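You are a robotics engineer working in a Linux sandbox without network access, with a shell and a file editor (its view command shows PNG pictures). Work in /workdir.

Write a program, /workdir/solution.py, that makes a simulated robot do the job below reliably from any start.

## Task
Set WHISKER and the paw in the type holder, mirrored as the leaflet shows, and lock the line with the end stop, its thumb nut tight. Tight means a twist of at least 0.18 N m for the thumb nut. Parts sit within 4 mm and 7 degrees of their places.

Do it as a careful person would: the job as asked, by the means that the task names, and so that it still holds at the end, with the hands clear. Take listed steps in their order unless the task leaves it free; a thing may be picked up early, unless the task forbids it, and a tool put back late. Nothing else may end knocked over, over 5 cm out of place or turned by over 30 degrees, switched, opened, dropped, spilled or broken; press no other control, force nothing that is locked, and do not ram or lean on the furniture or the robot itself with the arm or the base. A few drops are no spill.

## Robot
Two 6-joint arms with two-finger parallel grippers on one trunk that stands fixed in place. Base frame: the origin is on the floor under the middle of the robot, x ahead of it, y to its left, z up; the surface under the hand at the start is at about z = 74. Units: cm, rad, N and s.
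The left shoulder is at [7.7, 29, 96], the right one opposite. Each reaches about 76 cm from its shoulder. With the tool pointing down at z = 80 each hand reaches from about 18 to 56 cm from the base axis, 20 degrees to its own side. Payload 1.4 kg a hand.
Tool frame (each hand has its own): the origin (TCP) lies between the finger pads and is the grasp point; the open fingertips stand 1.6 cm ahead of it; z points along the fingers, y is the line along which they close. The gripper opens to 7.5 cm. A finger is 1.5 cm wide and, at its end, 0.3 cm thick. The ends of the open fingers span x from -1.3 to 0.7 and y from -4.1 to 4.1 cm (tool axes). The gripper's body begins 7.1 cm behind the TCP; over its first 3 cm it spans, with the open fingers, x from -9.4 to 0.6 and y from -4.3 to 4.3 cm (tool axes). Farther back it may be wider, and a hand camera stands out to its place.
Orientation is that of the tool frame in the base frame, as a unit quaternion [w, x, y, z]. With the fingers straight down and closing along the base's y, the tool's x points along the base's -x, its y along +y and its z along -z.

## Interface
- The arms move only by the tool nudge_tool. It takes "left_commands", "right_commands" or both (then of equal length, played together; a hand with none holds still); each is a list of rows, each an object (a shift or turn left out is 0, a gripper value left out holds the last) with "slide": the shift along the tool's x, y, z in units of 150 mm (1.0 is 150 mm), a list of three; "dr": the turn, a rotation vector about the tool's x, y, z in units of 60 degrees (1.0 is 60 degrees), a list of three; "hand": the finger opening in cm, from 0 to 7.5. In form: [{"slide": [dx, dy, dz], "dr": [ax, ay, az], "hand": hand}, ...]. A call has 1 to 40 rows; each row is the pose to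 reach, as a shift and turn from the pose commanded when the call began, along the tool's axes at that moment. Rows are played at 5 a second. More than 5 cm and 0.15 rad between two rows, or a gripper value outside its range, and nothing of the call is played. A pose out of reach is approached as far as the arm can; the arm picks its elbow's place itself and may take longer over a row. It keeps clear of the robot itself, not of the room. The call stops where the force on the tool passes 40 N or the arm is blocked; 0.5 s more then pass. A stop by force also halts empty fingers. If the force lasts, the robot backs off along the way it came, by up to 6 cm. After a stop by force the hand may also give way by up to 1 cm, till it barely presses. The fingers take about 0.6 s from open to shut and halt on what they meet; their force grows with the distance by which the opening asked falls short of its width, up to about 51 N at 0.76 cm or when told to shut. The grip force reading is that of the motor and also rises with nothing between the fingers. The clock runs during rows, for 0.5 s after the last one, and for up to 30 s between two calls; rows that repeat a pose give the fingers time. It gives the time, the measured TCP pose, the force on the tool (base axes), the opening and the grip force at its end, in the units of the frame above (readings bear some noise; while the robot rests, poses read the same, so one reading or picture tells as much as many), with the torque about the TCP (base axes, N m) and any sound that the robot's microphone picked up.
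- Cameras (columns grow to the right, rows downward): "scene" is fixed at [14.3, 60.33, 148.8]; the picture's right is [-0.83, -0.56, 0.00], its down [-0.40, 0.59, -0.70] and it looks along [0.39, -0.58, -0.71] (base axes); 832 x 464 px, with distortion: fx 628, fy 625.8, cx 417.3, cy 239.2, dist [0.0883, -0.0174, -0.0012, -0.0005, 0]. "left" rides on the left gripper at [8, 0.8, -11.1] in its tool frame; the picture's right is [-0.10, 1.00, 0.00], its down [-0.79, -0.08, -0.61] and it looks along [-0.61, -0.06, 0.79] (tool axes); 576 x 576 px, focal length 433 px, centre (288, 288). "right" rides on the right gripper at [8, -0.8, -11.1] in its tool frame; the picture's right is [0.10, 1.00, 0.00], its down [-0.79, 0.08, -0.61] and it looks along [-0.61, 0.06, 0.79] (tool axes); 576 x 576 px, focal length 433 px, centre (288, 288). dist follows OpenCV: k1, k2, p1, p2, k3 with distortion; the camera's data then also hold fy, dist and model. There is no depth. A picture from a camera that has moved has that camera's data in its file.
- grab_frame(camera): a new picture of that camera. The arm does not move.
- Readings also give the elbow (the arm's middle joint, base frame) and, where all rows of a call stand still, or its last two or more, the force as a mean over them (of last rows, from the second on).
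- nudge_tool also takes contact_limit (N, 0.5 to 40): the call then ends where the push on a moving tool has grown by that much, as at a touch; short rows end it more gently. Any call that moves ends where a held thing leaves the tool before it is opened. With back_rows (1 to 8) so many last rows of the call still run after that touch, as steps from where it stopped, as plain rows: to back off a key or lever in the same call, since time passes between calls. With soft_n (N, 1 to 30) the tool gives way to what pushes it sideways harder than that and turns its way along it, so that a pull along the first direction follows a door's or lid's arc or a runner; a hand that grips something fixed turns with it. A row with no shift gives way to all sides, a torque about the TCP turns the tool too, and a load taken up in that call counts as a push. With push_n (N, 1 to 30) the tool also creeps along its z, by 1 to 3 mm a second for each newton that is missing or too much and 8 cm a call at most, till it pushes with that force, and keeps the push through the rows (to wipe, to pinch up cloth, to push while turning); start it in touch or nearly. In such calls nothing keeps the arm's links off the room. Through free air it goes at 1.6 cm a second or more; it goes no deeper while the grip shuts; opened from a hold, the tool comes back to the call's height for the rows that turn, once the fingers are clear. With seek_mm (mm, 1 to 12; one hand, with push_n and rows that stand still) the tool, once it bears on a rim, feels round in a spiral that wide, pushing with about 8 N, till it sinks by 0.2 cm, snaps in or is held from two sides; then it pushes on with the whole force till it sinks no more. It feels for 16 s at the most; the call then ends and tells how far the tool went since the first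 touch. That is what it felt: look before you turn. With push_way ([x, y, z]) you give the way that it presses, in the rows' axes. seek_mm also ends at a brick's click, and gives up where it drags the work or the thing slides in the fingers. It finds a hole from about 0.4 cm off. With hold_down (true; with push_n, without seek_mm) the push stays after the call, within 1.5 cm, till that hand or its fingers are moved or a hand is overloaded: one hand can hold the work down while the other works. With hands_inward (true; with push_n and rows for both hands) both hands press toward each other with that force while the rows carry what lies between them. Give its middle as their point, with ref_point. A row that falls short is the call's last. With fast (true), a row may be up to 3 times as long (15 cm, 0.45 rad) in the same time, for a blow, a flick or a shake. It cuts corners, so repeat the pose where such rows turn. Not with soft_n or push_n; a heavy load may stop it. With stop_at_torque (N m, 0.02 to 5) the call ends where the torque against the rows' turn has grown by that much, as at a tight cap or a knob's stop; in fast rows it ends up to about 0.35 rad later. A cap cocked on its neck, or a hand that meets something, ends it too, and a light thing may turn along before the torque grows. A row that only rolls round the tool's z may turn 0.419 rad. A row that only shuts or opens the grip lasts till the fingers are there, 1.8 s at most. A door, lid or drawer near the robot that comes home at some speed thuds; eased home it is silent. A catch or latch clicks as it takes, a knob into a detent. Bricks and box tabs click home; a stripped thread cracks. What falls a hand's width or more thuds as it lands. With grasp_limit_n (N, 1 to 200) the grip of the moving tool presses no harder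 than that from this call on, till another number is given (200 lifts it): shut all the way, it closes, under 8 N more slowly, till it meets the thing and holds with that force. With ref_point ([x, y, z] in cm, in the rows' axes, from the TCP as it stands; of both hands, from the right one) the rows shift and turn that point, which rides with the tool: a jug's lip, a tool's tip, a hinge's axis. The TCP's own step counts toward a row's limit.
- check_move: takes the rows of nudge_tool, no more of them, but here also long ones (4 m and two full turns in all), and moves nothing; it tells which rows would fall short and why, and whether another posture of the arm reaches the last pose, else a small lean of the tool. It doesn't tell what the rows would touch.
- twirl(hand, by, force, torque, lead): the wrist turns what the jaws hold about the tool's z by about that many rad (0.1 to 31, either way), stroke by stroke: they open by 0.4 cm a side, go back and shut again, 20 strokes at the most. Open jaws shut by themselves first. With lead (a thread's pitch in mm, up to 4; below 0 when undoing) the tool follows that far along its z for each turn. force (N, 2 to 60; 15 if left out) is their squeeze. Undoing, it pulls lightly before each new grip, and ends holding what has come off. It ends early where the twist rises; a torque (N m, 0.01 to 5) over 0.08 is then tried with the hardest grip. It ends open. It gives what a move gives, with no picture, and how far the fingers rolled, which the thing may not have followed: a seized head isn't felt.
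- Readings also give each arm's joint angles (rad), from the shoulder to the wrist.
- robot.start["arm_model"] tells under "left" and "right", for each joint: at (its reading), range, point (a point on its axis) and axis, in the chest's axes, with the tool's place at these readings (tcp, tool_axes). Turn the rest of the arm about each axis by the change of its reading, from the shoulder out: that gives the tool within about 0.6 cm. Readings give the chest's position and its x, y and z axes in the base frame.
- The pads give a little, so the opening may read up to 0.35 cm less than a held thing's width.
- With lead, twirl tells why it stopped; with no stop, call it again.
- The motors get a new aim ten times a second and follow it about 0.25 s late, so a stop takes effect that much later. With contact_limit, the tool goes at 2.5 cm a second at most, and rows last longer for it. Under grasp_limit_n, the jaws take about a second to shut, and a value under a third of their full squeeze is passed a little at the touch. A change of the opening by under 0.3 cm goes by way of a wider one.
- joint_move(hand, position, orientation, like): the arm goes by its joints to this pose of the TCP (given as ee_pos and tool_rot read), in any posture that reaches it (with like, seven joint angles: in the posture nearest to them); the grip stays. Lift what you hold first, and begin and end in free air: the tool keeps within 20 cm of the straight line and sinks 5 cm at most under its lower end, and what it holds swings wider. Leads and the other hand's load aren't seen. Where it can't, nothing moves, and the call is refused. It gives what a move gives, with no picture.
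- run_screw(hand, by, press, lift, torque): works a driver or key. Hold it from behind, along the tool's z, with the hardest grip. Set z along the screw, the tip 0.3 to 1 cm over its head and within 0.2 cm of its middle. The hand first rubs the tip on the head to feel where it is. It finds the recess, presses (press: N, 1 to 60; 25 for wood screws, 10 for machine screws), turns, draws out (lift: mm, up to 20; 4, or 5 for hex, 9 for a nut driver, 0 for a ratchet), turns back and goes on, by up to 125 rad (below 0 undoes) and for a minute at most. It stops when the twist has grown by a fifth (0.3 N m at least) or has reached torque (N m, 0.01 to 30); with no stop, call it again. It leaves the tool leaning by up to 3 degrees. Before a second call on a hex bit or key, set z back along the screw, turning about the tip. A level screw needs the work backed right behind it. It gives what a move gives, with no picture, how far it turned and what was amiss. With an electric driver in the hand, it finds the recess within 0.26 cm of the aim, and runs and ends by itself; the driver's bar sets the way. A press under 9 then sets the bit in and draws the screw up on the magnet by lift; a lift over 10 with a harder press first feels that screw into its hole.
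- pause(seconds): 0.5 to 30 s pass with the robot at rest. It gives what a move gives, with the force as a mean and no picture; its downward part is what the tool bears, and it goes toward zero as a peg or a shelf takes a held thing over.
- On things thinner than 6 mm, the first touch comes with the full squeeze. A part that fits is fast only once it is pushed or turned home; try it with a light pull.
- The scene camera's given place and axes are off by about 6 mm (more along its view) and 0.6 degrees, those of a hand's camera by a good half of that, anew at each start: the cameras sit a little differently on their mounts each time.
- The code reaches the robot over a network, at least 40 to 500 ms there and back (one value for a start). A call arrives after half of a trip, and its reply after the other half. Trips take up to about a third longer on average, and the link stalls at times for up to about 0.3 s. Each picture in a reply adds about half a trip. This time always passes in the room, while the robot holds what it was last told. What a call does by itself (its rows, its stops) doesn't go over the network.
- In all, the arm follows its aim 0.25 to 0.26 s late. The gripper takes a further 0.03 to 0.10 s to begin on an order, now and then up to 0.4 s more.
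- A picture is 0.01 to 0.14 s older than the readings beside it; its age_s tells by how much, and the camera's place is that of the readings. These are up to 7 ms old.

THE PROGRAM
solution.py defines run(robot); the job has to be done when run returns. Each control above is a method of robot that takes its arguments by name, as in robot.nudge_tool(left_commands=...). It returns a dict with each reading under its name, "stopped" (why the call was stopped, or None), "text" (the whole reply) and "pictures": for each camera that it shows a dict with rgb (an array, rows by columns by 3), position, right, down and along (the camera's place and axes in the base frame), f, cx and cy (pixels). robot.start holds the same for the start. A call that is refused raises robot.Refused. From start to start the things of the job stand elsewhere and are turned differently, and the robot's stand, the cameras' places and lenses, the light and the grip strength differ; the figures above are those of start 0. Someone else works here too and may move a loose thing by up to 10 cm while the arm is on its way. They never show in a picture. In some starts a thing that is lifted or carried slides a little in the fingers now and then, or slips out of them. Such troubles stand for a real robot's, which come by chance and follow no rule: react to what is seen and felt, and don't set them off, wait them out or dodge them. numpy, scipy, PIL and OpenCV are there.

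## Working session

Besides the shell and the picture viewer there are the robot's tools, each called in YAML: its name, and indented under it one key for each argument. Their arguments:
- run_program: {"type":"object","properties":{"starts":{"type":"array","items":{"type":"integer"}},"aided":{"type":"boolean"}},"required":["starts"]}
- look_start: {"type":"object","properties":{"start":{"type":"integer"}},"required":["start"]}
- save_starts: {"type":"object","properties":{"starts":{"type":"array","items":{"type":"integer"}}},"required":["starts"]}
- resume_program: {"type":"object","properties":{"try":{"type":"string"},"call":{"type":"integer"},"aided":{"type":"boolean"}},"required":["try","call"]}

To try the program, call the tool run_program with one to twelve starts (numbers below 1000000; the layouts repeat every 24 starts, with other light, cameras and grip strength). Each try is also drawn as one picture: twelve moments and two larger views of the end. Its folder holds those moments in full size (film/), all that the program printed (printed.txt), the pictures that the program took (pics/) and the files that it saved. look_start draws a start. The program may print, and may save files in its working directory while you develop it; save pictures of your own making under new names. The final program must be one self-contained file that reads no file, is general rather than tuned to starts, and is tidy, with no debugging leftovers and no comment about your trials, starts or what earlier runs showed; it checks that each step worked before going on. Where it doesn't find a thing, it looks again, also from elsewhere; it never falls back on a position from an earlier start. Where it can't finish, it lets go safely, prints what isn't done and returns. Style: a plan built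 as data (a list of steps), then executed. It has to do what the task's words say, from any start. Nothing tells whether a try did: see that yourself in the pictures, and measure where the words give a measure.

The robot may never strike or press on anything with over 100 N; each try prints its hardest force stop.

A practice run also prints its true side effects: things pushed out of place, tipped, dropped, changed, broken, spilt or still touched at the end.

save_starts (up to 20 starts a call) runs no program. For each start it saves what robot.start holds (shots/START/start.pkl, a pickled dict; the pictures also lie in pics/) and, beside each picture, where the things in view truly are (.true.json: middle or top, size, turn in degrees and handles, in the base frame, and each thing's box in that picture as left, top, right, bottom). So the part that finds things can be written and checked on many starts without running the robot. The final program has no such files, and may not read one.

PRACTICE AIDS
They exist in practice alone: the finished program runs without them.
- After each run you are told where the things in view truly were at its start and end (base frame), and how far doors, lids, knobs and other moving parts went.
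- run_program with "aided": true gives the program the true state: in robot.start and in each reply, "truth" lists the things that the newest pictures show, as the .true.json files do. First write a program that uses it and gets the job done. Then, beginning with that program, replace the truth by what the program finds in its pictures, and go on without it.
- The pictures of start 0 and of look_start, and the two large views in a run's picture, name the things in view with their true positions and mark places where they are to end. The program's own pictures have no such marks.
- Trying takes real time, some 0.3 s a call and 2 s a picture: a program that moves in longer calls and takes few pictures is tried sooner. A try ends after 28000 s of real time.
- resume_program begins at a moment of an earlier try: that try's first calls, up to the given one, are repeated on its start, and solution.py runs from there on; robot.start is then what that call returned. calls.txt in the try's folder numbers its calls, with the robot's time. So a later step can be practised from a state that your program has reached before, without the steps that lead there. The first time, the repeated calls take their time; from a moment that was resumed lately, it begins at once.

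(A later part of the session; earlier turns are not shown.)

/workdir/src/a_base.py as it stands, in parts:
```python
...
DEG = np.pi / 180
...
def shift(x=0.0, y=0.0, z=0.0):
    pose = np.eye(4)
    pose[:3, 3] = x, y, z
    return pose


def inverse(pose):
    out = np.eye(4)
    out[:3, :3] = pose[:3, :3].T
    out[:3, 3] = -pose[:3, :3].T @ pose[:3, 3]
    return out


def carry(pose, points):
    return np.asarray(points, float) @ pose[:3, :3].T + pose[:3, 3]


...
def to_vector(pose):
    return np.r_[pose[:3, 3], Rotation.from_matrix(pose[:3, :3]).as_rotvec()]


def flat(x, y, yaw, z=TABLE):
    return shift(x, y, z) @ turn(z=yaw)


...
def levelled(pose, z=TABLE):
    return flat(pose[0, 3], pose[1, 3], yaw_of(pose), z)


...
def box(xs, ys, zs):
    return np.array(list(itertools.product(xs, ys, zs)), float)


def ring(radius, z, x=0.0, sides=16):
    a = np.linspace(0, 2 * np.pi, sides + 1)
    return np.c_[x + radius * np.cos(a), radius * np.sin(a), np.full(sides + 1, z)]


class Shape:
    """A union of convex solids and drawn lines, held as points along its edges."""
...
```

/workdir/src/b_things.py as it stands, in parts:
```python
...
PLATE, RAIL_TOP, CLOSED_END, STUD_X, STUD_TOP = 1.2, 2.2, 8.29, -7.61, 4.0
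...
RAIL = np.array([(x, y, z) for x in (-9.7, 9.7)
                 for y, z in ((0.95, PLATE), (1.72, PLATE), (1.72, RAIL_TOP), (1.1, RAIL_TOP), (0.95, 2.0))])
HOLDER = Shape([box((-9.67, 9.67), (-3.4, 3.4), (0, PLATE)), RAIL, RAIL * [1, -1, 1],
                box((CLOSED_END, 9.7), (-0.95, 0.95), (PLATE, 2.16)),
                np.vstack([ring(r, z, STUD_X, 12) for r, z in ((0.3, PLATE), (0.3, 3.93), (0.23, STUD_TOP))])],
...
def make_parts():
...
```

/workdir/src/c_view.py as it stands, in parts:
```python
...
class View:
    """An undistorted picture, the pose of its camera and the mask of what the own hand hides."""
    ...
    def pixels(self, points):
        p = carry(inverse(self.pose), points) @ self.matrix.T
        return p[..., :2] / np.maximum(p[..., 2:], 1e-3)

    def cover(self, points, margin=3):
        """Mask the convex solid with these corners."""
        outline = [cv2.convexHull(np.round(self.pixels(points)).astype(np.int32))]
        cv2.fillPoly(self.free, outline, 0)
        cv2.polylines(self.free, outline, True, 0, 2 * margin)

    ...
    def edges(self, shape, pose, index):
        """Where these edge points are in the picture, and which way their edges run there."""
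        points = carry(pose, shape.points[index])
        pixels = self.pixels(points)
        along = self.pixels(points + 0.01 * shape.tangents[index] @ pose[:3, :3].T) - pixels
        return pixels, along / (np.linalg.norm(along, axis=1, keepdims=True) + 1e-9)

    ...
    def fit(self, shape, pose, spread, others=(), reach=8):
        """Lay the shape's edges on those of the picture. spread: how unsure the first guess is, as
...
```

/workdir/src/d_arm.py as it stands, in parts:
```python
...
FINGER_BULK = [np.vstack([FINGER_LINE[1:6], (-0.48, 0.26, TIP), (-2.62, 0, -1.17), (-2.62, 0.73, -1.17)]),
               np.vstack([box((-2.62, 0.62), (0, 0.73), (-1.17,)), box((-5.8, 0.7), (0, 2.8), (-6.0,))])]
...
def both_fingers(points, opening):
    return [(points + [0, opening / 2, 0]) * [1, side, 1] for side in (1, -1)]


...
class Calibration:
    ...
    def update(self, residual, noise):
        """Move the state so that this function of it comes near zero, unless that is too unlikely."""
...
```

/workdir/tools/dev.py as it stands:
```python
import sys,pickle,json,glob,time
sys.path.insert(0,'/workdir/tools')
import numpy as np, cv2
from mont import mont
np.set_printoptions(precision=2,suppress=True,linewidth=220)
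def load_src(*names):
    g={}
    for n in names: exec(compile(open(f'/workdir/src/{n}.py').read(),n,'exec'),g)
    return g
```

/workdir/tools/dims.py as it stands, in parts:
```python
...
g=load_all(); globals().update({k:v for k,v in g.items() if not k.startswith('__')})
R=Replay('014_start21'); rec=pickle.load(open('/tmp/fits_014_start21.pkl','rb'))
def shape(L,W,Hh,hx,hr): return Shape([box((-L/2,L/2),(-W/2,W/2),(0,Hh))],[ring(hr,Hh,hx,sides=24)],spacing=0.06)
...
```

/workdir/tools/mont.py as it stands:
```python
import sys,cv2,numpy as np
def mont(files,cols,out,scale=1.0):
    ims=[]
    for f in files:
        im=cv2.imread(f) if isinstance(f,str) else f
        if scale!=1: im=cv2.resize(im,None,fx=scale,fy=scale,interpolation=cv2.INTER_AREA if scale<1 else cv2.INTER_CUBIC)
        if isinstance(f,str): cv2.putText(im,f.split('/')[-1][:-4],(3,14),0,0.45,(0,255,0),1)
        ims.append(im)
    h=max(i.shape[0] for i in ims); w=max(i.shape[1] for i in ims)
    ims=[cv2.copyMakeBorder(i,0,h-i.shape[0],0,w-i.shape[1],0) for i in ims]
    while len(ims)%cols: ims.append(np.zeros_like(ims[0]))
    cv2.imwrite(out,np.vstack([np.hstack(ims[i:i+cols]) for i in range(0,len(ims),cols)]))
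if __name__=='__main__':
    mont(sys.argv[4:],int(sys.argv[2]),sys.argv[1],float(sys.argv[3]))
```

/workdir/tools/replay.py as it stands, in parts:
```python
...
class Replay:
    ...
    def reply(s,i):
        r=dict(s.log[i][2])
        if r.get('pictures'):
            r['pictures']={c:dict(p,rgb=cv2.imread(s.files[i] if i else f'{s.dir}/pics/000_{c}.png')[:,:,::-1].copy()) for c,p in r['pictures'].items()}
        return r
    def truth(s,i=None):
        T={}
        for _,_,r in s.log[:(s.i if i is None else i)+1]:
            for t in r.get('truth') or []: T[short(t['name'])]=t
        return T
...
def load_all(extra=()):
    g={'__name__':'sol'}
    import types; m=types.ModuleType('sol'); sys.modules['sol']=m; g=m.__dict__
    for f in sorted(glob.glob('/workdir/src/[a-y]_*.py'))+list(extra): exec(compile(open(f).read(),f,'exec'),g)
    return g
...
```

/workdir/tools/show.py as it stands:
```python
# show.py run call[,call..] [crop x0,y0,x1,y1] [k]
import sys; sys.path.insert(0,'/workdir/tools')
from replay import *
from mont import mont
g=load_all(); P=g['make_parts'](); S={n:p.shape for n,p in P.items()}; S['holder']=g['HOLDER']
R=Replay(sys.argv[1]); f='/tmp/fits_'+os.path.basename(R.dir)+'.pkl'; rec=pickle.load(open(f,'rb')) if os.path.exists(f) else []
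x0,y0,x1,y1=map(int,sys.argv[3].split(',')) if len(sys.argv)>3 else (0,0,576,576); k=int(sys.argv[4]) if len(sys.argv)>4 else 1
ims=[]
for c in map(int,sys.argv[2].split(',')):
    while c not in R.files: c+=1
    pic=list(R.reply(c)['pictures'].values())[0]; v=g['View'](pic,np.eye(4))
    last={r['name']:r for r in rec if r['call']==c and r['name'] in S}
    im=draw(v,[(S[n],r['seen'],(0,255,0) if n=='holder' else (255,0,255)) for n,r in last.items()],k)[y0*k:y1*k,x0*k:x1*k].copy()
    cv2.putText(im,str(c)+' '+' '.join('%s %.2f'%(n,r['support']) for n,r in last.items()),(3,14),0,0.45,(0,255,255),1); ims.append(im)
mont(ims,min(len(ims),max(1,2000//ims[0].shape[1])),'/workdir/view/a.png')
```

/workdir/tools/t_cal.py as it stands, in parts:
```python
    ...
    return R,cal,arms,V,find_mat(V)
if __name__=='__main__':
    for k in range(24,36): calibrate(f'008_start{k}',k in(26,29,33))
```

```bash
cd /workdir && cat > tools/t_rel.py <<'E'
import sys; sys.path.insert(0,'/workdir/tools')
from replay import *
g=load_all(); globals().update({k:v for k,v in g.items() if not k.startswith('__')})
R=Replay(sys.argv[1]); rec=pickle.load(open('/tmp/fits_'+os.path.basename(R.dir)+'.pkl','rb')); P=make_parts()
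calls=sorted({r['call'] for r in rec if r['call']})
for c in calls:
    last={r['name']:r for r in rec if r['call']==c}
    parts=[n for n in last if n in P]
    if 'holder' in last and len(parts)==1 and last['holder']['opening']<3:
        n=parts[0]; rel=inverse(last['holder']['seen'])@last[n]['seen']; T=R.truth(c); h,t=T['type holder'],T[n]
        p=carry(inverse(flat(*h['centre'][:2],h['yaw']*DEG)),t['centre'])-[0,0,t['size'][2]/2]
        H_=last['holder']; 
        print(c,n,'err',rel[:3,3]-p,'inhand',(last[n]['eye']@last[n]['seen'])[:3,3],'holder z %.2f'%(H_['cam']@H_['seen']@P[n].place@shift(z=-P[n].place[2,3]))[2,3],'lean',to_vector(inverse(levelled(H_['cam']@H_['seen']))@H_['cam']@H_['seen'])[3:5]/DEG,'%.2f %.2f'%(H_['support'],H_['shown']),np.sqrt(np.diag(H_['cov']))[:3])
E
python3 tools/t_rel.py 014_start21
```

```text
39 W err [0.04 0.09 0.25] inhand [-0.44 -0.01  3.2 ] holder z 73.81 lean [ 1.39 -0.79] 0.80 0.66 [0.03 0.01 0.07]
41 W err [0.   0.18 0.28] inhand [-0.45 -0.01  3.22] holder z 73.91 lean [ 1.1  -0.32] 0.83 0.46 [0.02 0.02 0.11]
43 W err [0.09 0.08 0.31] inhand [-0.42  0.    3.17] holder z 73.97 lean [ 1.03 -0.46] 0.84 0.42 [0.02 0.02 0.13]
45 W err [0.06 0.15 0.26] inhand [-0.43 -0.01  3.2 ] holder z 73.96 lean [ 0.97 -0.28] 0.86 0.41 [0.02 0.02 0.12]
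47 W err [0.05 0.15 0.23] inhand [-0.44 -0.01  3.2 ] holder z 73.96 lean [ 1.01 -0.22] 0.85 0.43 [0.02 0.02 0.12]
49 W err [-0.01  0.14  0.27] inhand [-0.42  0.01  3.17] holder z 73.94 lean [ 0.99 -0.18] 0.84 0.43 [0.02 0.02 0.12]
51 W err [-0.01  0.08  0.23] inhand [-0.45  0.    3.19] holder z 73.96 lean [ 1.01 -0.35] 0.85 0.38 [0.02 0.02 0.12]
53 W err [-0.    0.15  0.15] inhand [-0.48 -0.    3.22] holder z 73.96 lean [ 1.   -0.71] 0.84 0.35 [0.03 0.02 0.14]
70 H err [-0.18 -0.08  0.15] inhand [-0.21 -0.02  2.66] holder z 74.02 lean [-0.15  1.17] 0.82 0.66 [0.02 0.01 0.05]
72 H err [-0.13 -0.01  0.04] inhand [-0.22 -0.02  2.66] holder z 74.10 lean [-0.13  1.13] 0.81 0.53 [0.01 0.01 0.07]
74 H err [-0.11 -0.02  0.07] inhand [-0.21 -0.02  2.66] holder z 74.09 lean [-0.14  0.59] 0.83 0.54 [0.01 0.01 0.05]
76 H err [-0.02  0.04  0.07] inhand [-0.18  0.    2.61] holder z 74.14 lean [-0.15  0.67] 0.81 0.43 [0.02 0.01 0.08]
78 H err [-0.06  0.04  0.13] inhand [-0.18  0.    2.61] holder z 74.12 lean [-0.15  1.03] 0.83 0.50 [0.01 0.01 0.06]
80 H err [-0.    0.06  0.07] inhand [-0.18 -0.01  2.6 ] holder z 74.14 lean [-0.08  1.09] 0.80 0.39 [0.01 0.01 0.08]
82 H err [-0.06 -0.08  0.07] inhand [-0.23 -0.02  2.65] holder z 74.14 lean [-0.01  1.03] 0.78 0.38 [0.02 0.02 0.08]
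99 I err [ 0.13 -0.04  0.02] inhand [ 0.63 -0.02  2.69] holder z 74.03 lean [-0.05  0.3 ] 0.79 0.56 [0.09 0.01 0.04]
101 I err [-0.22 -0.07  0.02] inhand [ 0.63 -0.02  2.69] holder z 74.00 lean [0.31 0.54] 0.83 0.48 [0.03 0.01 0.04]
103 I err [-0.18 -0.05  0.01] inhand [ 0.6  -0.02  2.74] holder z 74.02 lean [0.39 0.38] 0.80 0.51 [0.18 0.01 0.04]
105 I err [-0.22 -0.04 -0.06] inhand [ 0.57 -0.01  2.76] holder z 74.02 lean [0.47 0.37] 0.81 0.52 [0.02 0.01 0.03]
107 I err [-0.19 -0.06  0.01] inhand [ 0.61 -0.01  2.69] holder z 74.01 lean [0.5  0.21] 0.80 0.59 [0.02 0.01 0.03]
124 S err [-0.18  0.09  0.07] inhand [-0.12 -0.02  2.82] holder z 74.08 lean [0.48 2.07] 0.76 0.56 [0.02 0.01 0.05]
126 S err [-0.25 -0.04 -0.04] inhand [-0.14 -0.02  2.85] holder z 74.03 lean [0.36 1.51] 0.80 0.50 [0.02 0.01 0.05]
128 S err [-0.19 -0.05 -0.03] inhand [-0.12 -0.04  2.82] holder z 74.05 lean [0.39 1.31] 0.80 0.47 [0.02 0.01 0.04]
130 S err [-0.16 -0.01 -0.01] inhand [-0.1  -0.01  2.78] holder z 74.07 lean [0.31 1.24] 0.76 0.40 [0.23 0.01 0.07]
132 S err [-0.1  -0.04 -0.01] inhand [-0.13 -0.02  2.81] holder z 74.08 lean [0.52 0.91] 0.75 0.42 [0.02 0.01 0.05]
149 K err [ 0.25 -0.09  0.1 ] inhand [-0.19 -0.01  2.69] holder z 74.00 lean [-0.07 -0.59] 0.82 0.52 [0.16 0.01 0.07]
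151 K err [0.17 0.01 0.03] inhand [-0.21 -0.02  2.71] holder z 74.14 lean [-0.36 -0.17] 0.82 0.48 [0.16 0.01 0.06]
153 K err [ 0.15 -0.07 -0.06] inhand [-0.19 -0.    2.69] holder z 74.15 lean [-0.42 -0.  ] 0.81 0.47 [0.16 0.01 0.05]
155 K err [-0.06 -0.04 -0.05] inhand [-0.21 -0.02  2.7 ] holder z 74.13 lean [-0.36  0.06] 0.80 0.42 [0.2  0.01 0.05]
157 K err [-0.08 -0.01 -0.1 ] inhand [-0.24 -0.02  2.74] holder z 74.15 lean [-0.38 -0.06] 0.83 0.40 [0.02 0.01 0.04]
197 E err [ 0.05 -0.18  0.04] inhand [-0.12 -0.02  2.74] holder z 74.06 lean [-0.01 -0.37] 0.80 0.47 [0.12 0.01 0.06]
199 E err [-0.05 -0.07 -0.09] inhand [-0.15 -0.02  2.8 ] holder z 74.11 lean [-0.35  0.05] 0.78 0.46 [0.14 0.01 0.05]
201 E err [ 0.05 -0.05 -0.04] inhand [-0.16 -0.03  2.81] holder z 74.11 lean [-0.43  0.2 ] 0.81 0.42 [0.13 0.01 0.05]
203 E err [ 0.03  0.   -0.1 ] inhand [-0.16 -0.02  2.82] holder z 74.10 lean [-0.32  0.34] 0.79 0.44 [0.13 0.01 0.05]
205 E err [ 0.04 -0.02 -0.09] inhand [-0.16 -0.02  2.8 ] holder z 74.10 lean [-0.21  0.31] 0.81 0.44 [0.13 0.01 0.05]
207 E err [ 0.03 -0.02 -0.08] inhand [-0.17 -0.03  2.81] holder z 74.10 lean [-0.36  0.17] 0.82 0.39 [0.14 0.01 0.04]
209 E err [-0.07  0.02 -0.18] inhand [-0.22 -0.04  2.86] holder z 74.08 lean [-0.23 -0.05] 0.84 0.43 [0.15 0.01 0.04]
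244 R err [ 0.13 -0.04  0.02] inhand [-0.14 -0.01  2.66] holder z 74.02 lean [-0.07 -0.01] 0.79 0.45 [0.11 0.01 0.06]
246 R err [ 0.06 -0.01  0.02] inhand [-0.15 -0.01  2.69] holder z 74.09 lean [-0.23  0.02] 0.81 0.43 [0.09 0.01 0.05]
248 R err [ 0.06 -0.06 -0.04] inhand [-0.14 -0.02  2.68] holder z 74.09 lean [-0.23  0.05] 0.80 0.44 [0.1  0.01 0.05]
250 R err [ 0.05 -0.05  0.01] inhand [-0.14 -0.03  2.69] holder z 74.10 lean [-0.29 -0.02] 0.82 0.42 [0.1  0.01 0.04]
252 R err [ 0.12 -0.02  0.07] inhand [-0.12  0.    2.8 ] holder z 74.11 lean [-0.25  0.1 ] 0.78 0.37 [0.11 0.01 0.04]
254 R err [ 0.07 -0.04 -0.06] inhand [-0.23 -0.01  2.9 ] holder z 74.12 lean [-0.3  -0.18] 0.81 0.38 [0.12 0.01 0.04]
270 paw err [-0.1  -0.15  0.01] inhand [-0.43 -0.02  2.66] holder z 74.02 lean [-0.01 -0.25] 0.75 0.37 [3.16 0.01 0.08]
272 paw err [ 0.02 -0.03  0.02] inhand [-0.45 -0.02  2.69] holder z 74.07 lean [-0.33 -0.04] 0.74 0.36 [0.09 0.01 0.06]
274 paw err [ 0.05  0.01 -0.03] inhand [-0.42 -0.03  2.66] holder z 74.12 lean [-0.51  0.07] 0.76 0.35 [0.09 0.01 0.05]
276 paw err [ 0.02 -0.03 -0.02] inhand [-0.49 -0.03  2.71] holder z 74.08 lean [-0.26  0.05] 0.76 0.38 [0.08 0.01 0.04]
278 paw err [-0.01 -0.   -0.03] inhand [-0.49 -0.03  2.73] holder z 74.08 lean [-0.25 -0.08] 0.79 0.36 [0.1  0.01 0.04]
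315 end stop err [0.2  0.02 0.44] inhand [-0.27 -0.    2.32] holder z 73.77 lean [ 1.38 -0.18] 0.75 0.33 [0.1  0.02 0.12]
317 end stop err [0.31 0.05 0.44] inhand [-0.27  0.01  2.33] holder z 73.88 lean [ 1.44 -0.01] 0.79 0.29 [0.12 0.02 0.11]
319 end stop err [0.26 0.06 0.41] inhand [-0.27 -0.01  2.33] holder z 73.89 lean [1.55 0.03] 0.81 0.31 [0.12 0.01 0.1 ]
321 end stop err [ 0.28 -0.02  0.36] inhand [-0.27  0.01  2.33] holder z 73.90 lean [ 1.43 -0.09] 0.81 0.29 [0.11 0.01 0.08]
323 end stop err [0.15 0.11 0.61] inhand [-0.13 -0.06  2.13] holder z 73.90 lean [ 1.46 -0.01] 0.75 0.31 [0.05 0.01 0.07]
325 end stop err [0.24 0.01 0.64] inhand [-0.08 -0.05  2.08] holder z 73.86 lean [1.48 0.01] 0.76 0.28 [0.06 0.01 0.07]
327 end stop err [ 0.22 -0.01  0.68] inhand [-0.05 -0.03  2.04] holder z 73.81 lean [ 1.5  -0.03] 0.76 0.31 [0.05 0.01 0.07]
```

```bash
cd /workdir && python3 tools/show.py 014_start21 276,319 130,0,430,300 3
```

```text
(no output)
```

View /workdir/view/a.png

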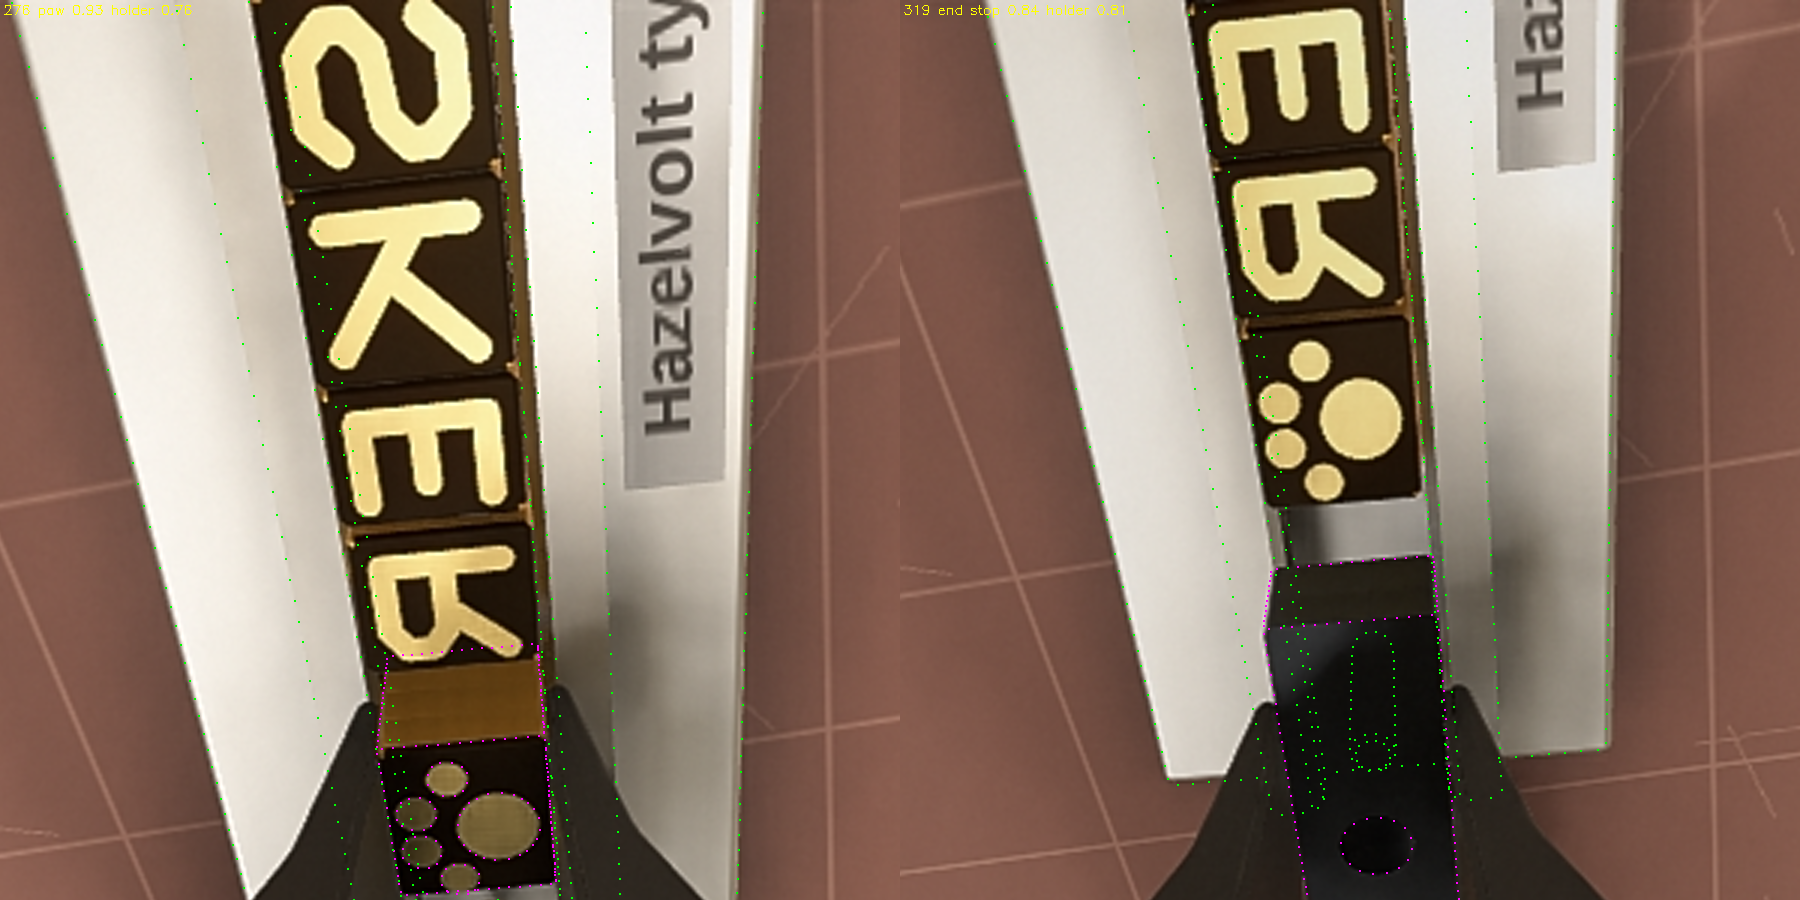

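```bash
cd /workdir && cat > tools/t_end.py <<'E'
import sys; sys.path.insert(0,'/workdir/tools')
from replay import *
from mont import mont
g=load_all(); globals().update({k:v for k,v in g.items() if not k.startswith('__')})
R=Replay('014_start21'); rec=pickle.load(open('/tmp/fits_014_start21.pkl','rb'))
last={r['call']:r for r in rec if r['name']=='holder' and r['support']>0.6}
C=[]
for c,r in last.items():
    eye=inverse(r['seen'])[:3,3]; v=View(list(R.reply(c)['pictures'].values())[0],np.eye(4))
    for sx in (-1,1):
        if eye[0]*sx>11:
            px=v.pixels(carry(r['seen'],[[9.7*sx,0,1.2]]))[0]
            if (px>60).all() and (px<516).all(): C.append((np.linalg.norm(eye-[9.7*sx,0,1]),c,sx,eye,px,v,r))
C.sort(key=lambda t:t[0]); ims=[]
for d,c,sx,eye,px,v,r in C[:20]: print(c,sx,round(d,1),eye,px)
for d,c,sx,eye,px,v,r in C[:8:2]:
    x0,y0=np.clip((px-[110,70]).astype(int),0,[576-220,576-140]); ims.append(cv2.resize(v.rgb[y0:y0+140,x0:x0+220,::-1].astype(np.uint8),None,fx=4,fy=4,interpolation=cv2.INTER_CUBIC))
mont(ims,2,'/workdir/view/a.png')
E
python3 tools/t_end.py
```

```text
82 1 14.7 [12.94 -0.88 15.31] [269.29 104.09]
80 1 14.8 [12.03 -0.91 15.54] [268.12  82.8 ]
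76 1 15.8 [12.18 -0.93 16.56] [269.62  75.74]
51 1 15.8 [14.27 -0.97 16.15] [275.63 146.6 ]
53 1 15.9 [15.25 -0.96 15.92] [277.85 165.89]
78 1 16.2 [11.95 -0.99 17.06] [268.41  68.87]
43 1 16.8 [14.17 -1.05 17.18] [275.49 133.95]
72 1 16.9 [12.17 -1.   17.73] [270.52  66.18]
45 1 17.1 [14.25 -0.86 17.45] [280.51 133.46]
49 1 17.2 [14.27 -1.02 17.56] [275.54 134.27]
47 1 17.2 [14.03 -0.85 17.64] [279.25 126.64]
74 1 17.3 [12.13 -0.87 18.14] [272.87  61.01]
41 1 18.1 [14.18 -0.93 18.56] [278.5  121.55]
87 1 19.2 [13.22 -1.17 19.84] [272.15  75.74]
70 1 19.6 [13.48 -0.58 20.21] [274.58  74.29]
58 1 20.1 [15.   -1.55 20.33] [279.65 131.13]
39 1 20.4 [15.95 -0.01 20.37] [279.18 123.85]
3 1 39.6 [ 12.41 -16.31  37.03] [307.48 205.51]
10 1 39.7 [18.18 20.23 34.12] [196.76 239.25]
```

View /workdir/view/a.png

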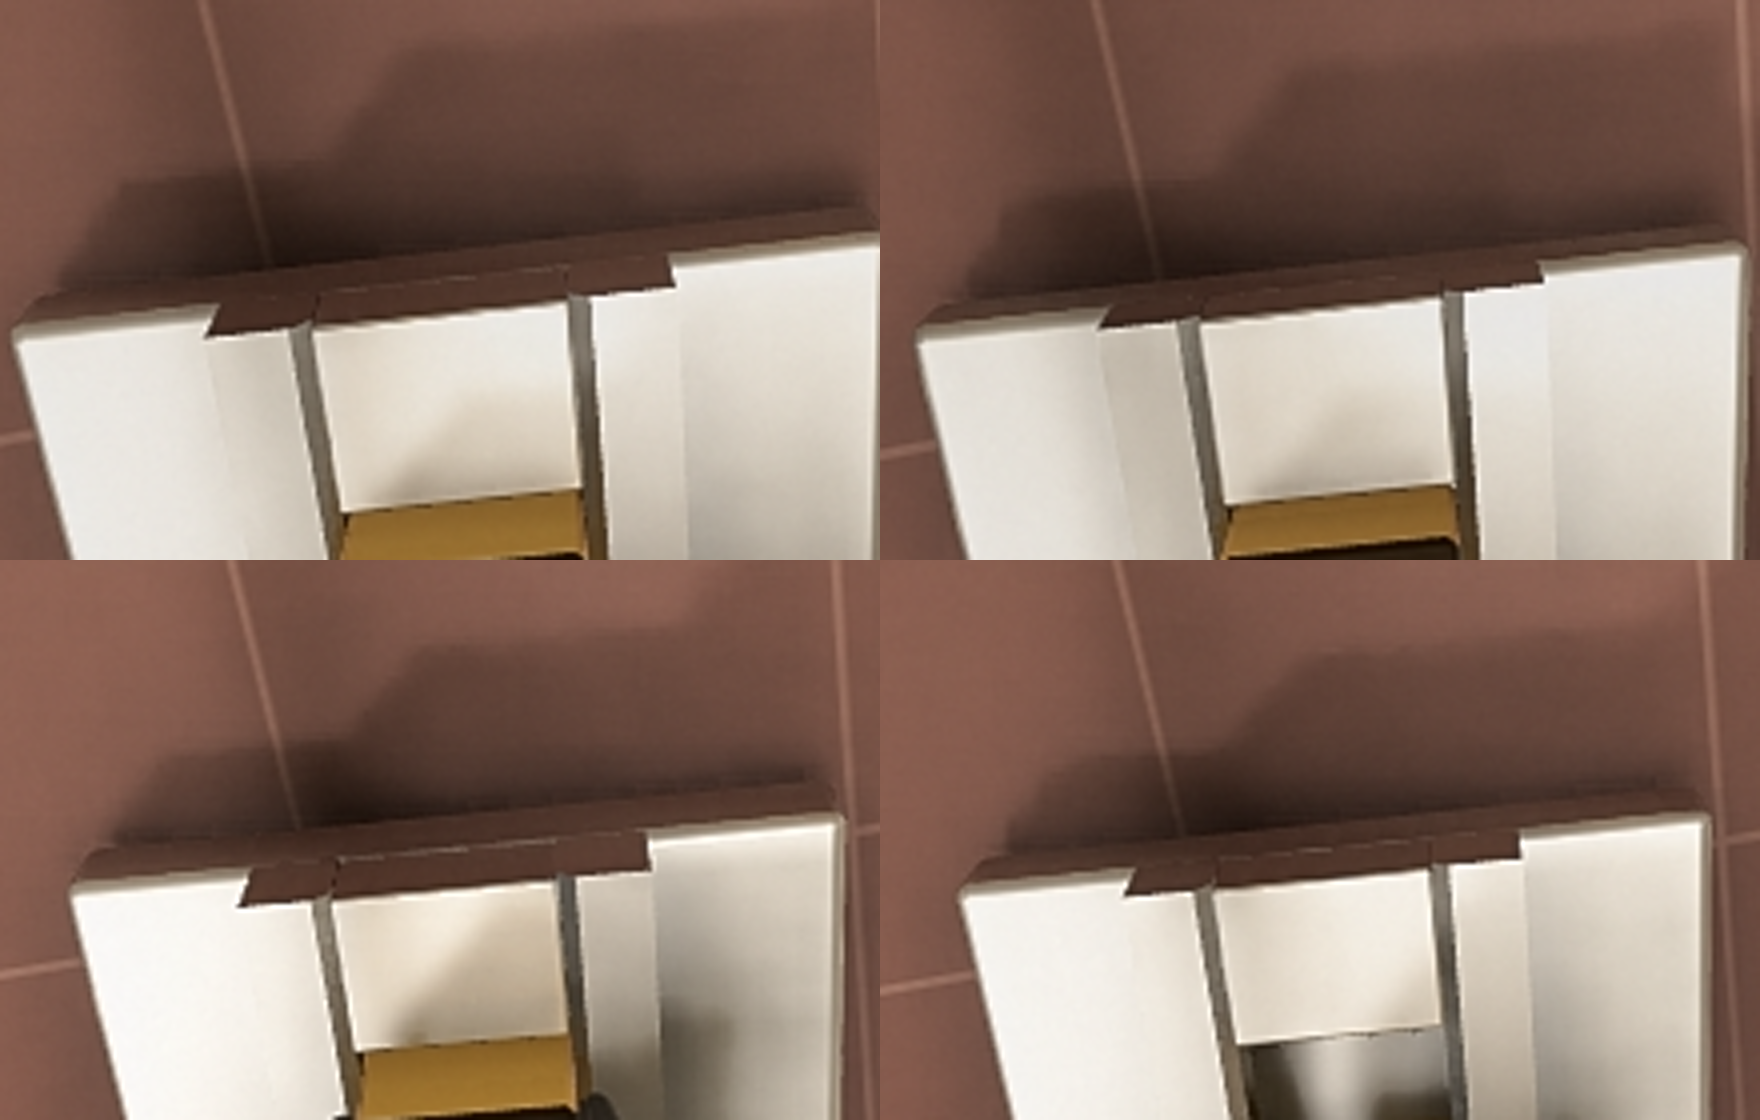

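```bash
cd /workdir && cat > tools/t_hold.py <<'E'
import sys; sys.path.insert(0,'/workdir/tools')
from replay import *
g=load_all(); globals().update({k:v for k,v in g.items() if not k.startswith('__')})
R=Replay(sys.argv[1]); rec=pickle.load(open('/tmp/fits_'+os.path.basename(R.dir)+'.pkl','rb')); P=make_parts(); names=list(P)
def model(c,cz,types=0,w=3.4,l=9.7):
    plate=np.vstack([box((-l,l),(-w,w),(0,PLATE-cz)),box((c-l,l-c),(c-w,w-c),(PLATE,))]) if c else box((-9.67,9.67),(-3.4,3.4),(0,PLATE))
    S=Shape([plate,RAIL,RAIL*[1,-1,1],box((CLOSED_END,9.7),(-0.95,0.95),(PLATE,2.16)),np.vstack([ring(r,z,STUD_X,12) for r,z in ((0.3,PLATE),(0.3,3.93),(0.23,STUD_TOP))])],spacing=0.25)
    return S
def join(S,parts):
    S=copy.copy(S)
    for p in parts:
        if p.glyph is None: continue
        i=np.flatnonzero(p.shape.points[:,2]>2.2)[::2]
        for a in('points','tangents','n1','n2','sharp'):
            x=getattr(p.shape,a)[i]; setattr(S,a,np.concatenate([getattr(S,a),carry(p.place,x) if a=='points' else x]))
    return S
cases=[]
for c in sorted({r['call'] for r in rec if r['call']}):
    last={r['name']:r for r in rec if r['call']==c}; parts=[n for n in last if n in P]
    if 'holder' in last and len(parts)==1 and last['holder']['opening']<3:
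        n=parts[0]; r=last['holder']; T=R.truth(c); h,t=T['type holder'],T[n]
        p=carry(inverse(flat(*h['centre'][:2],h['yaw']*DEG)),t['centre'])-[0,0,t['size'][2]/2]
        v=View(list(R.reply(c)['pictures'].values())[0],r['eye'].copy())
        for bulk in FINGER_BULK:
            for f in both_fingers(bulk,r['opening']): v.cover(f,3)
        v.cover(box((-9.4,0.7),(-8,8),(-9,-6.1)),8); v.pose=r['cam']
        if p[2]-P[n].place[2,3]>0.5 or n!='end stop': cases.append((c,n,v,r['cam']@r['seen'],r['cam']@last[n]['seen'],p))
def test(label,S,types,lean=0.01):
    E={}
    for c,n,v,H,X,p in cases:
        done=[P[m] for m in names[:names.index(n)]]; H=levelled(H,H[2,3]) if lean<0.02 else H
        f=v.fit(join(S,done) if types else S,H,[0.15,0.15,0.15,lean,lean,0.015],[(P[n].shape,X)]+[(q.shape,H@q.place) for q in done],reach=10)
        E.setdefault(n,[]).append(np.r_[(inverse(f.pose)@X)[:3,3]-p,to_vector(inverse(levelled(f.pose))@f.pose)[3:5]/DEG,f.support])
    A=np.vstack(list(E.values())); print(label,'rms',np.sqrt((A**2).mean(0)),'z',{n:round(float(np.mean(e,0)[2]),2) for n,e in E.items()})
if __name__=='__main__':
    for types in (0,1):
        for c,cz in((0,0),(0.1,0.1),(0.14,0.1),(0.18,0.14)): test((c,cz,types),model(c,cz),types)
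E
time python3 tools/t_hold.py 014_start21
```

```text
(0, 0, 0) rms [0.11 0.07 0.13 0.42 0.36 0.81] z {'W': 0.23, 'H': 0.09, 'I': -0.0, 'S': -0.06, 'K': -0.02, 'E': -0.07, 'R': 0.0, 'paw': -0.01, 'end stop': 0.24}
(0.1, 0.1, 0) rms [0.1  0.07 0.1  0.19 0.37 0.74] z {'W': -0.03, 'H': 0.0, 'I': -0.09, 'S': -0.13, 'K': -0.1, 'E': -0.14, 'R': -0.07, 'paw': -0.08, 'end stop': 0.09}
(0.14, 0.1, 0) rms [0.12 0.08 0.12 0.28 0.3  0.7 ] z {'W': -0.06, 'H': -0.02, 'I': -0.12, 'S': -0.17, 'K': -0.12, 'E': -0.17, 'R': -0.1, 'paw': -0.12, 'end stop': 0.07}
(0.18, 0.14, 0) rms [0.16 0.08 0.12 1.18 0.34 0.69] z {'W': 0.15, 'H': 0.14, 'I': -0.07, 'S': -0.01, 'K': 0.03, 'E': -0.01, 'R': 0.06, 'paw': 0.03, 'end stop': 0.23}
(0, 0, 1) rms [0.11 0.07 0.13 0.42 0.33 0.78] z {'W': 0.23, 'H': 0.08, 'I': -0.0, 'S': -0.07, 'K': 0.01, 'E': -0.09, 'R': -0.01, 'paw': -0.01, 'end stop': 0.17}
(0.1, 0.1, 1) rms [0.13 0.07 0.11 0.18 0.26 0.73] z {'W': -0.03, 'H': -0.0, 'I': -0.09, 'S': -0.14, 'K': -0.11, 'E': -0.16, 'R': -0.09, 'paw': -0.1, 'end stop': 0.08}
(0.14, 0.1, 1) rms [0.13 0.08 0.13 0.27 0.33 0.71] z {'W': -0.06, 'H': -0.03, 'I': -0.12, 'S': -0.17, 'K': -0.13, 'E': -0.19, 'R': -0.11, 'paw': -0.12, 'end stop': 0.05}
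(0.18, 0.14, 1) rms [0.12 0.07 0.13 0.67 0.51 0.67] z {'W': 0.15, 'H': -0.04, 'I': -0.13, 'S': -0.15, 'K': -0.06, 'E': -0.18, 'R': -0.04, 'paw': -0.06, 'end stop': 0.04}
real	0m19.624s
user	0m36.189s
sys	0m1.324s
```

```bash
cd /workdir && python3 - 014_start21 <<'E'
import sys; sys.path.insert(0,'/workdir/tools')
from t_hold import *
for c,cz in((0.06,0.06),(0.08,0.08),(0.08,0.12),(0.1,0.1),(0.1,0.14)): test((c,cz),model(c,cz),0); test((c,cz,'free'),model(c,cz),0,0.03)
E
cat tools/t_cal.py tools/t_parts.py tools/cached.py tools/mkcache.py
```

```text
(0.06, 0.06) rms [0.11 0.07 0.09 0.5  0.42 0.72] z {'W': 0.1, 'H': 0.1, 'I': -0.0, 'S': -0.04, 'K': -0.01, 'E': -0.06, 'R': 0.01, 'paw': 0.0, 'end stop': 0.2}
(0.06, 0.06, 'free') rms [0.11 0.07 0.11 0.75 0.78 0.73] z {'W': 0.14, 'H': 0.11, 'I': -0.0, 'S': -0.03, 'K': -0.01, 'E': -0.06, 'R': 0.01, 'paw': 0.02, 'end stop': 0.25}
(0.08, 0.08) rms [0.1  0.07 0.08 0.25 0.38 0.73] z {'W': 0.02, 'H': 0.04, 'I': -0.05, 'S': -0.09, 'K': -0.06, 'E': -0.1, 'R': -0.03, 'paw': -0.04, 'end stop': 0.14}
(0.08, 0.08, 'free') rms [0.11 0.07 0.08 0.38 0.61 0.74] z {'W': 0.03, 'H': 0.06, 'I': -0.05, 'S': -0.08, 'K': -0.05, 'E': -0.1, 'R': -0.03, 'paw': -0.04, 'end stop': 0.15}
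(0.08, 0.12) rms [0.11 0.07 0.09 0.42 0.4  0.72] z {'W': 0.03, 'H': 0.04, 'I': -0.07, 'S': -0.1, 'K': -0.08, 'E': -0.13, 'R': -0.06, 'paw': -0.07, 'end stop': 0.12}
(0.08, 0.12, 'free') rms [0.11 0.07 0.11 0.78 0.68 0.72] z {'W': 0.13, 'H': 0.06, 'I': -0.06, 'S': -0.08, 'K': -0.07, 'E': -0.12, 'R': -0.06, 'paw': -0.06, 'end stop': 0.15}
(0.1, 0.1) rms [0.1  0.07 0.1  0.19 0.37 0.74] z {'W': -0.03, 'H': 0.0, 'I': -0.09, 'S': -0.13, 'K': -0.1, 'E': -0.14, 'R': -0.07, 'paw': -0.08, 'end stop': 0.09}
(0.1, 0.1, 'free') rms [0.11 0.08 0.1  0.33 0.6  0.74] z {'W': -0.01, 'H': 0.02, 'I': -0.08, 'S': -0.13, 'K': -0.09, 'E': -0.14, 'R': -0.07, 'paw': -0.08, 'end stop': 0.09}
(0.1, 0.14) rms [0.11 0.07 0.12 0.23 0.38 0.72] z {'W': -0.03, 'H': -0.02, 'I': -0.11, 'S': -0.16, 'K': -0.12, 'E': -0.17, 'R': -0.1, 'paw': -0.12, 'end stop': 0.06}
(0.1, 0.14, 'free') rms [0.11 0.08 0.12 0.44 0.75 0.72] z {'W': -0.02, 'H': 0.02, 'I': -0.11, 'S': -0.15, 'K': -0.12, 'E': -0.16, 'R': -0.09, 'paw': -0.11, 'end stop': 0.06}
from sv import *
def calibrate(run,verbose=False):
    R,cal,arms,V=survey_views(run); mat=find_mat(V); first=True; out=[]
    for v in V:
        v.arm.aim_view(v); g=guess_holder(v,mat)
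        fs=[fit_holder(v,g@turn(z=a)) for a in(0,np.pi)]
        t=v.truth['type holder']; Tt=flat(*t['centre'][:2],t['yaw']*DEG)
        if abs(wrap(yaw_of(fs[0].pose)-yaw_of(Tt)))>np.pi/2: fs=fs[::-1]
        f=fs[0]; e=to_vector(inverse(Tt)@f.pose); ok=None
        if f.support>0.55 and f.shown>0.35:
            if first: cal.loosen_holder(10,1,f.pose); first=False
            ok=cal.see_holder(v,f)
        if verbose: print(v.i,v.arm.hand[0],'d %.0f sup %.2f/%.2f shown %.2f ink %.3f/%.3f'%(np.linalg.norm(v.pose[:3,3]-Tt[:3,3]),f.support,fs[1].support,f.shown,label_ink(v,f.pose),label_ink(v,fs[1].pose)),e[:3],e[3:]/DEG,ok,'%.0f'%cal.last[1] if ok is not None else '')
    for v in V: v.arm.aim_view(v)
    e=to_vector(inverse(Tt)@cal.holder)
    print(run,'holder err',e[:2],'%.1f'%(e[5]/DEG),'mat',mat,find_mat(V))
    return R,cal,arms,V,find_mat(V)
if __name__=='__main__':
    for k in range(24,36): calibrate(f'008_start{k}',k in(26,29,33))
from cached import *
good={}; bad=[]; ims=[]
for k in range(24,36):
    seen={}; t0=time.time(); V=views(k)
    for j,v in enumerate(V):
        area=C[k]['mat']+[-5,5.5,-8,8]
        for p,f in find_parts(v,area,PARTS):
            T=tpose(v.truth[p.name]); e=apart(T,f.pose); a=abs(wrap((yaw_of(T)-yaw_of(f.pose))*p.alike))/max(p.alike,1)/DEG
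            d=np.linalg.norm(f.pose[:3,3]-v.pose[:3,3])
            if e<2.2 and a<12: good.setdefault(p.name,[]).append((f.support,e,a,d)); seen.setdefault(p.name,[]).append(j)
            else:
                print('  bad',k,v.i,p.name,'sup %.2f shown %.2f e %.1f a %.0f d %.0f'%(f.support,f.shown,e,a,d))
                u=v.pixels(carry(f.pose,p.shape.middle))*3; ims.append(cv2.getRectSubPix(draw(v,[(p.shape,f.pose)],3),(200,200),tuple(map(float,u))))
    surv=[0,1,2]+[j for j,d in enumerate(C[k]['views']) if d['hand']=='right'][:3]
    print(k,'%.1fs/view'%((time.time()-t0)/len(V)),'missing in survey',[n for n in PARTS if not set(seen.get(n,[]))&set(surv)])
for n,g in good.items(): g=np.array(g); print(n,len(g),'sup',np.percentile(g[:,0],[0,10,50]),'err',np.percentile(g[:,1],[50,100]),'yaw',np.percentile(g[:,2],[50,100]))
if ims: mont(ims[:24],8,'view/a.png')
from sv import *
C=pickle.load(open('/tmp/cache.pkl','rb')); PARTS=make_parts()
def views(k):
    R=Replay(f'008_start{k}'); V=[]
    for d in C[k]['views']:
        v=View(R.reply(d['i'])['pictures'][d['hand']],d['pose']); v.free=np.unpackbits(d['free']).reshape(576,576); v.truth=R.truth(len(R.log)-1); v.i=d['i']; v.k=k; V.append(v)
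    return V
def tpose(t): return flat(*t['centre'][:2],t['yaw']*DEG)
from t_cal import *
out={}
for k in range(24,36):
    R,cal,arms,V,mat=calibrate(f'008_start{k}')
    out[k]=dict(mat=mat,holder=cal.holder,views=[dict(i=v.i,pose=v.pose,free=np.packbits(v.free),truth=v.truth,hand=v.arm.hand) for v in V])
pickle.dump(out,open('/tmp/cache.pkl','wb'))
```

```bash
cd /workdir && python3 - <<'E'
s=open('src/b_things.py').read()
s=s.replace('''HOLDER = Shape([box((-9.67, 9.67), (-3.4, 3.4), (0, PLATE)), RAIL, RAIL * [1, -1, 1],
                box((CLOSED_END, 9.7), (-0.95, 0.95), (PLATE, 2.16)),''','''HOLDER = Shape([np.vstack([box((-9.7, 9.7), (-3.4, 3.4), (0, 1.11)), box((-9.61, 9.61), (-3.31, 3.31), (PLATE,))]),
                RAIL, RAIL * [1, -1, 1], box((CLOSED_END, 9.7), (-0.95, 0.95), (PLATE, 2.16)),''')
open('src/b_things.py','w').write(s)
E
cd tools && sed -i "s/,'%.0f'%cal.last\[1\] if ok is not None else ''//" t_cal.py && cd .. && time python3 tools/t_cal.py 2>&1 | cut -c1-170
```

```text
008_start24 holder err [-0.66 -1.07] 0.6 mat [ 32.25  65.5  -12.    30.75] [ 30.5   64.   -12.75  32.75]
008_start25 holder err [-0.89 -1.39] 0.8 mat [32.25 67.25 -8.   37.5 ] [30.5  63.25 -8.25 37.25]
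3 l d 61 sup 0.72/0.58 shown 0.40 ink 0.000/0.007 [ 0.42 -0.23 -0.39] [2.32 2.78 1.4 ] True
5 l d 56 sup 0.15/0.15 shown 0.21 ink 0.000/0.002 [-10.91  -7.26  -0.43] [-0.52  1.49 60.92] None
7 l d 50 sup 0.00/0.00 shown 0.00 ink 0.000/0.000 [-28.6   -2.77   0.  ] [  0.   0. -11.] None
9 l d 26 sup 0.60/0.61 shown 0.90 ink 0.045/0.002 [ 2.41  0.14 -0.24] [ 3.02 -1.96 -1.55] True
11 l d 28 sup 0.57/0.58 shown 0.78 ink 0.046/0.002 [ 1.22 -0.66  0.44] [-1.77  0.04 -0.04] True
13 l d 20 sup 0.70/0.66 shown 0.48 ink 0.010/0.004 [ 0.37 -0.54 -0.16] [ 0.97  0.95 -0.23] True
15 l d 22 sup 0.68/0.67 shown 0.69 ink 0.064/0.005 [ 0.71 -0.24 -0.18] [ 1.54 -0.24  0.12] True
18 r d 43 sup 0.75/0.72 shown 0.91 ink 0.029/0.003 [-3.45  1.3   0.77] [5.4  2.87 2.79] True
20 r d 37 sup 0.76/0.70 shown 1.00 ink 0.041/0.003 [ 0.28 -0.42 -0.16] [ 1.55 -1.06 -0.75] True
22 r d 28 sup 0.84/0.75 shown 0.45 ink 0.000/0.004 [ 0.59 -0.56 -0.16] [ 1.71 -0.83 -0.59] True
24 r d 23 sup 0.73/0.64 shown 0.37 ink 0.000/0.003 [ 0.63 -0.91 -0.3 ] [ 0.85  0.14 -0.86] True
26 r d 29 sup 0.79/0.78 shown 0.84 ink 0.085/0.004 [ 0.46 -1.   -0.38] [ 1.09 -0.75 -0.61] True
28 r d 26 sup 0.69/0.66 shown 0.87 ink 0.091/0.003 [ 0.25 -1.14 -0.19] [-0.7   0.   -0.58] True
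30 r d 30 sup 0.68/0.62 shown 0.88 ink 0.067/0.003 [ 0.42 -1.21 -0.06] [-0.55  0.75 -0.54] True
008_start26 holder err [ 0.52 -1.06] -0.6 mat [ 27.25  61.5  -16.25  26.5 ] [ 25.    58.5  -19.    25.75]
008_start27 holder err [-0.79  0.09] 0.8 mat [ 26.25  58.75 -18.75  26.5 ] [ 27.    60.25 -18.25  27.  ]
008_start28 holder err [-0.09 -0.57] -0.3 mat [26.75 60.5  -3.25 41.  ] [26.25 59.   -3.   42.5 ]
3 l d 42 sup 0.81/0.75 shown 1.00 ink 0.071/0.002 [-0.76  1.3  -0.5 ] [-0.39  1.49 -3.5 ] True
5 l d 36 sup 0.82/0.78 shown 0.98 ink 0.086/0.003 [-0.82  0.24 -0.13] [-1.   -0.31 -3.01] True
7 l d 31 sup 0.25/0.26 shown 0.22 ink 0.000/0.056 [-5.74  6.01  0.27] [ 2.56 -3.86 87.78] None
9 l d 25 sup 0.83/0.80 shown 0.93 ink 0.132/0.004 [0.02 0.64 0.  ] [ 2.07  0.02 -1.19] True
11 l d 31 sup 0.80/0.77 shown 0.88 ink 0.108/0.003 [0.56 0.01 0.11] [ 0.13 -1.45  1.05] True
13 l d 25 sup 0.74/0.72 shown 0.76 ink 0.141/0.003 [-0.19  0.01  0.03] [-0.02  0.02  1.59] True
15 l d 27 sup 0.77/0.74 shown 0.98 ink 0.141/0.003 [0.31 0.04 0.02] [-0.82  0.21  1.56] True
18 r d 58 sup 0.18/0.17 shown 0.33 ink 0.000/0.000 [-4.68 21.56 -0.03] [-1.89 -1.69 16.81] None
20 r d 53 sup 0.20/0.18 shown 0.42 ink 0.000/0.000 [-19.12  20.57  -0.14] [-0.79  0.03 48.01] None
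22 r d 47 sup 0.12/0.19 shown 0.15 ink 0.000/0.000 [-15.98   9.59   0.02] [-0.87 -0.23 38.35] None
24 r d 32 sup 0.48/0.47 shown 1.00 ink 0.012/0.007 [-1.06 -5.73 -0.55] [-3.51  0.82 -0.83] None
008_start29 holder err [-0.    0.13] 1.2 mat [32.   65.   -1.   41.25] [32.   64.75 -1.   41.5 ]
008_start30 holder err [-0.58  0.25] -0.9 mat [37.   70.25 -2.75 40.5 ] [35.75 68.5  -2.25 42.  ]
008_start31 holder err [ 0.16 -0.37] -1.1 mat [31.5  64.   -7.   36.25] [31.   64.75 -9.25 36.25]
008_start32 holder err [0.23 1.02] -0.6 mat [31.5  64.25 -7.   36.5 ] [30.75 63.75 -9.   36.5 ]
3 l d 57 sup 0.84/0.83 shown 0.85 ink 0.002/0.003 [ 2.43  0.92 -0.75] [-0.7   0.12  6.54] True
5 l d 50 sup 0.80/0.73 shown 0.89 ink 0.004/0.003 [ 1.92  0.12 -0.18] [-1.16  0.33  6.41] True
7 l d 39 sup 0.76/0.69 shown 1.00 ink 0.032/0.003 [0.37 0.17 0.08] [-0.68  0.57  3.54] True
9 l d 27 sup 0.77/0.75 shown 0.99 ink 0.010/0.004 [ 0.02 -1.07 -0.81] [-2.31  1.1   0.34] True
11 l d 31 sup 0.79/0.76 shown 1.00 ink 0.005/0.005 [ 0.29 -0.19 -0.29] [-0.11  1.3   0.31] True
13 l d 24 sup 0.77/0.76 shown 0.92 ink 0.032/0.006 [ 0.93 -0.58  0.05] [-2.28  0.43  0.84] True
15 l d 27 sup 0.75/0.79 shown 0.98 ink 0.029/0.005 [ 0.23 -0.03  0.19] [-1.18 -1.25  1.52] True
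18 r d 64 sup 0.19/0.20 shown 0.30 ink 0.000/0.000 [-17.28   8.32   0.13] [  1.71   0.15 -48.25] None
20 r d 57 sup 0.81/0.78 shown 0.81 ink 0.042/0.002 [-1.33 -0.94 -0.69] [-0.71  2.17 -0.22] True
22 r d 48 sup 0.83/0.79 shown 0.55 ink 0.061/0.001 [ 1.26 -0.8  -0.54] [-2.1  -0.22  0.29] True
008_start33 holder err [ 0.32 -0.  ] 0.4 mat [42.25 76.   -9.5  36.25] [41.5  74.5  -8.25 37.  ]
008_start34 holder err [0.5  0.99] 1.6 mat [28.25 62.75 -8.5  37.5 ] [25.5 58.5 -8.  37. ]
008_start35 holder err [-0.19  0.44] -1.2 mat [ 26.75  60.5  -17.75  27.25] [ 26.    59.25 -19.25  26.25]
real	0m50.584s
user	1m30.661s
sys	0m2.528s
```

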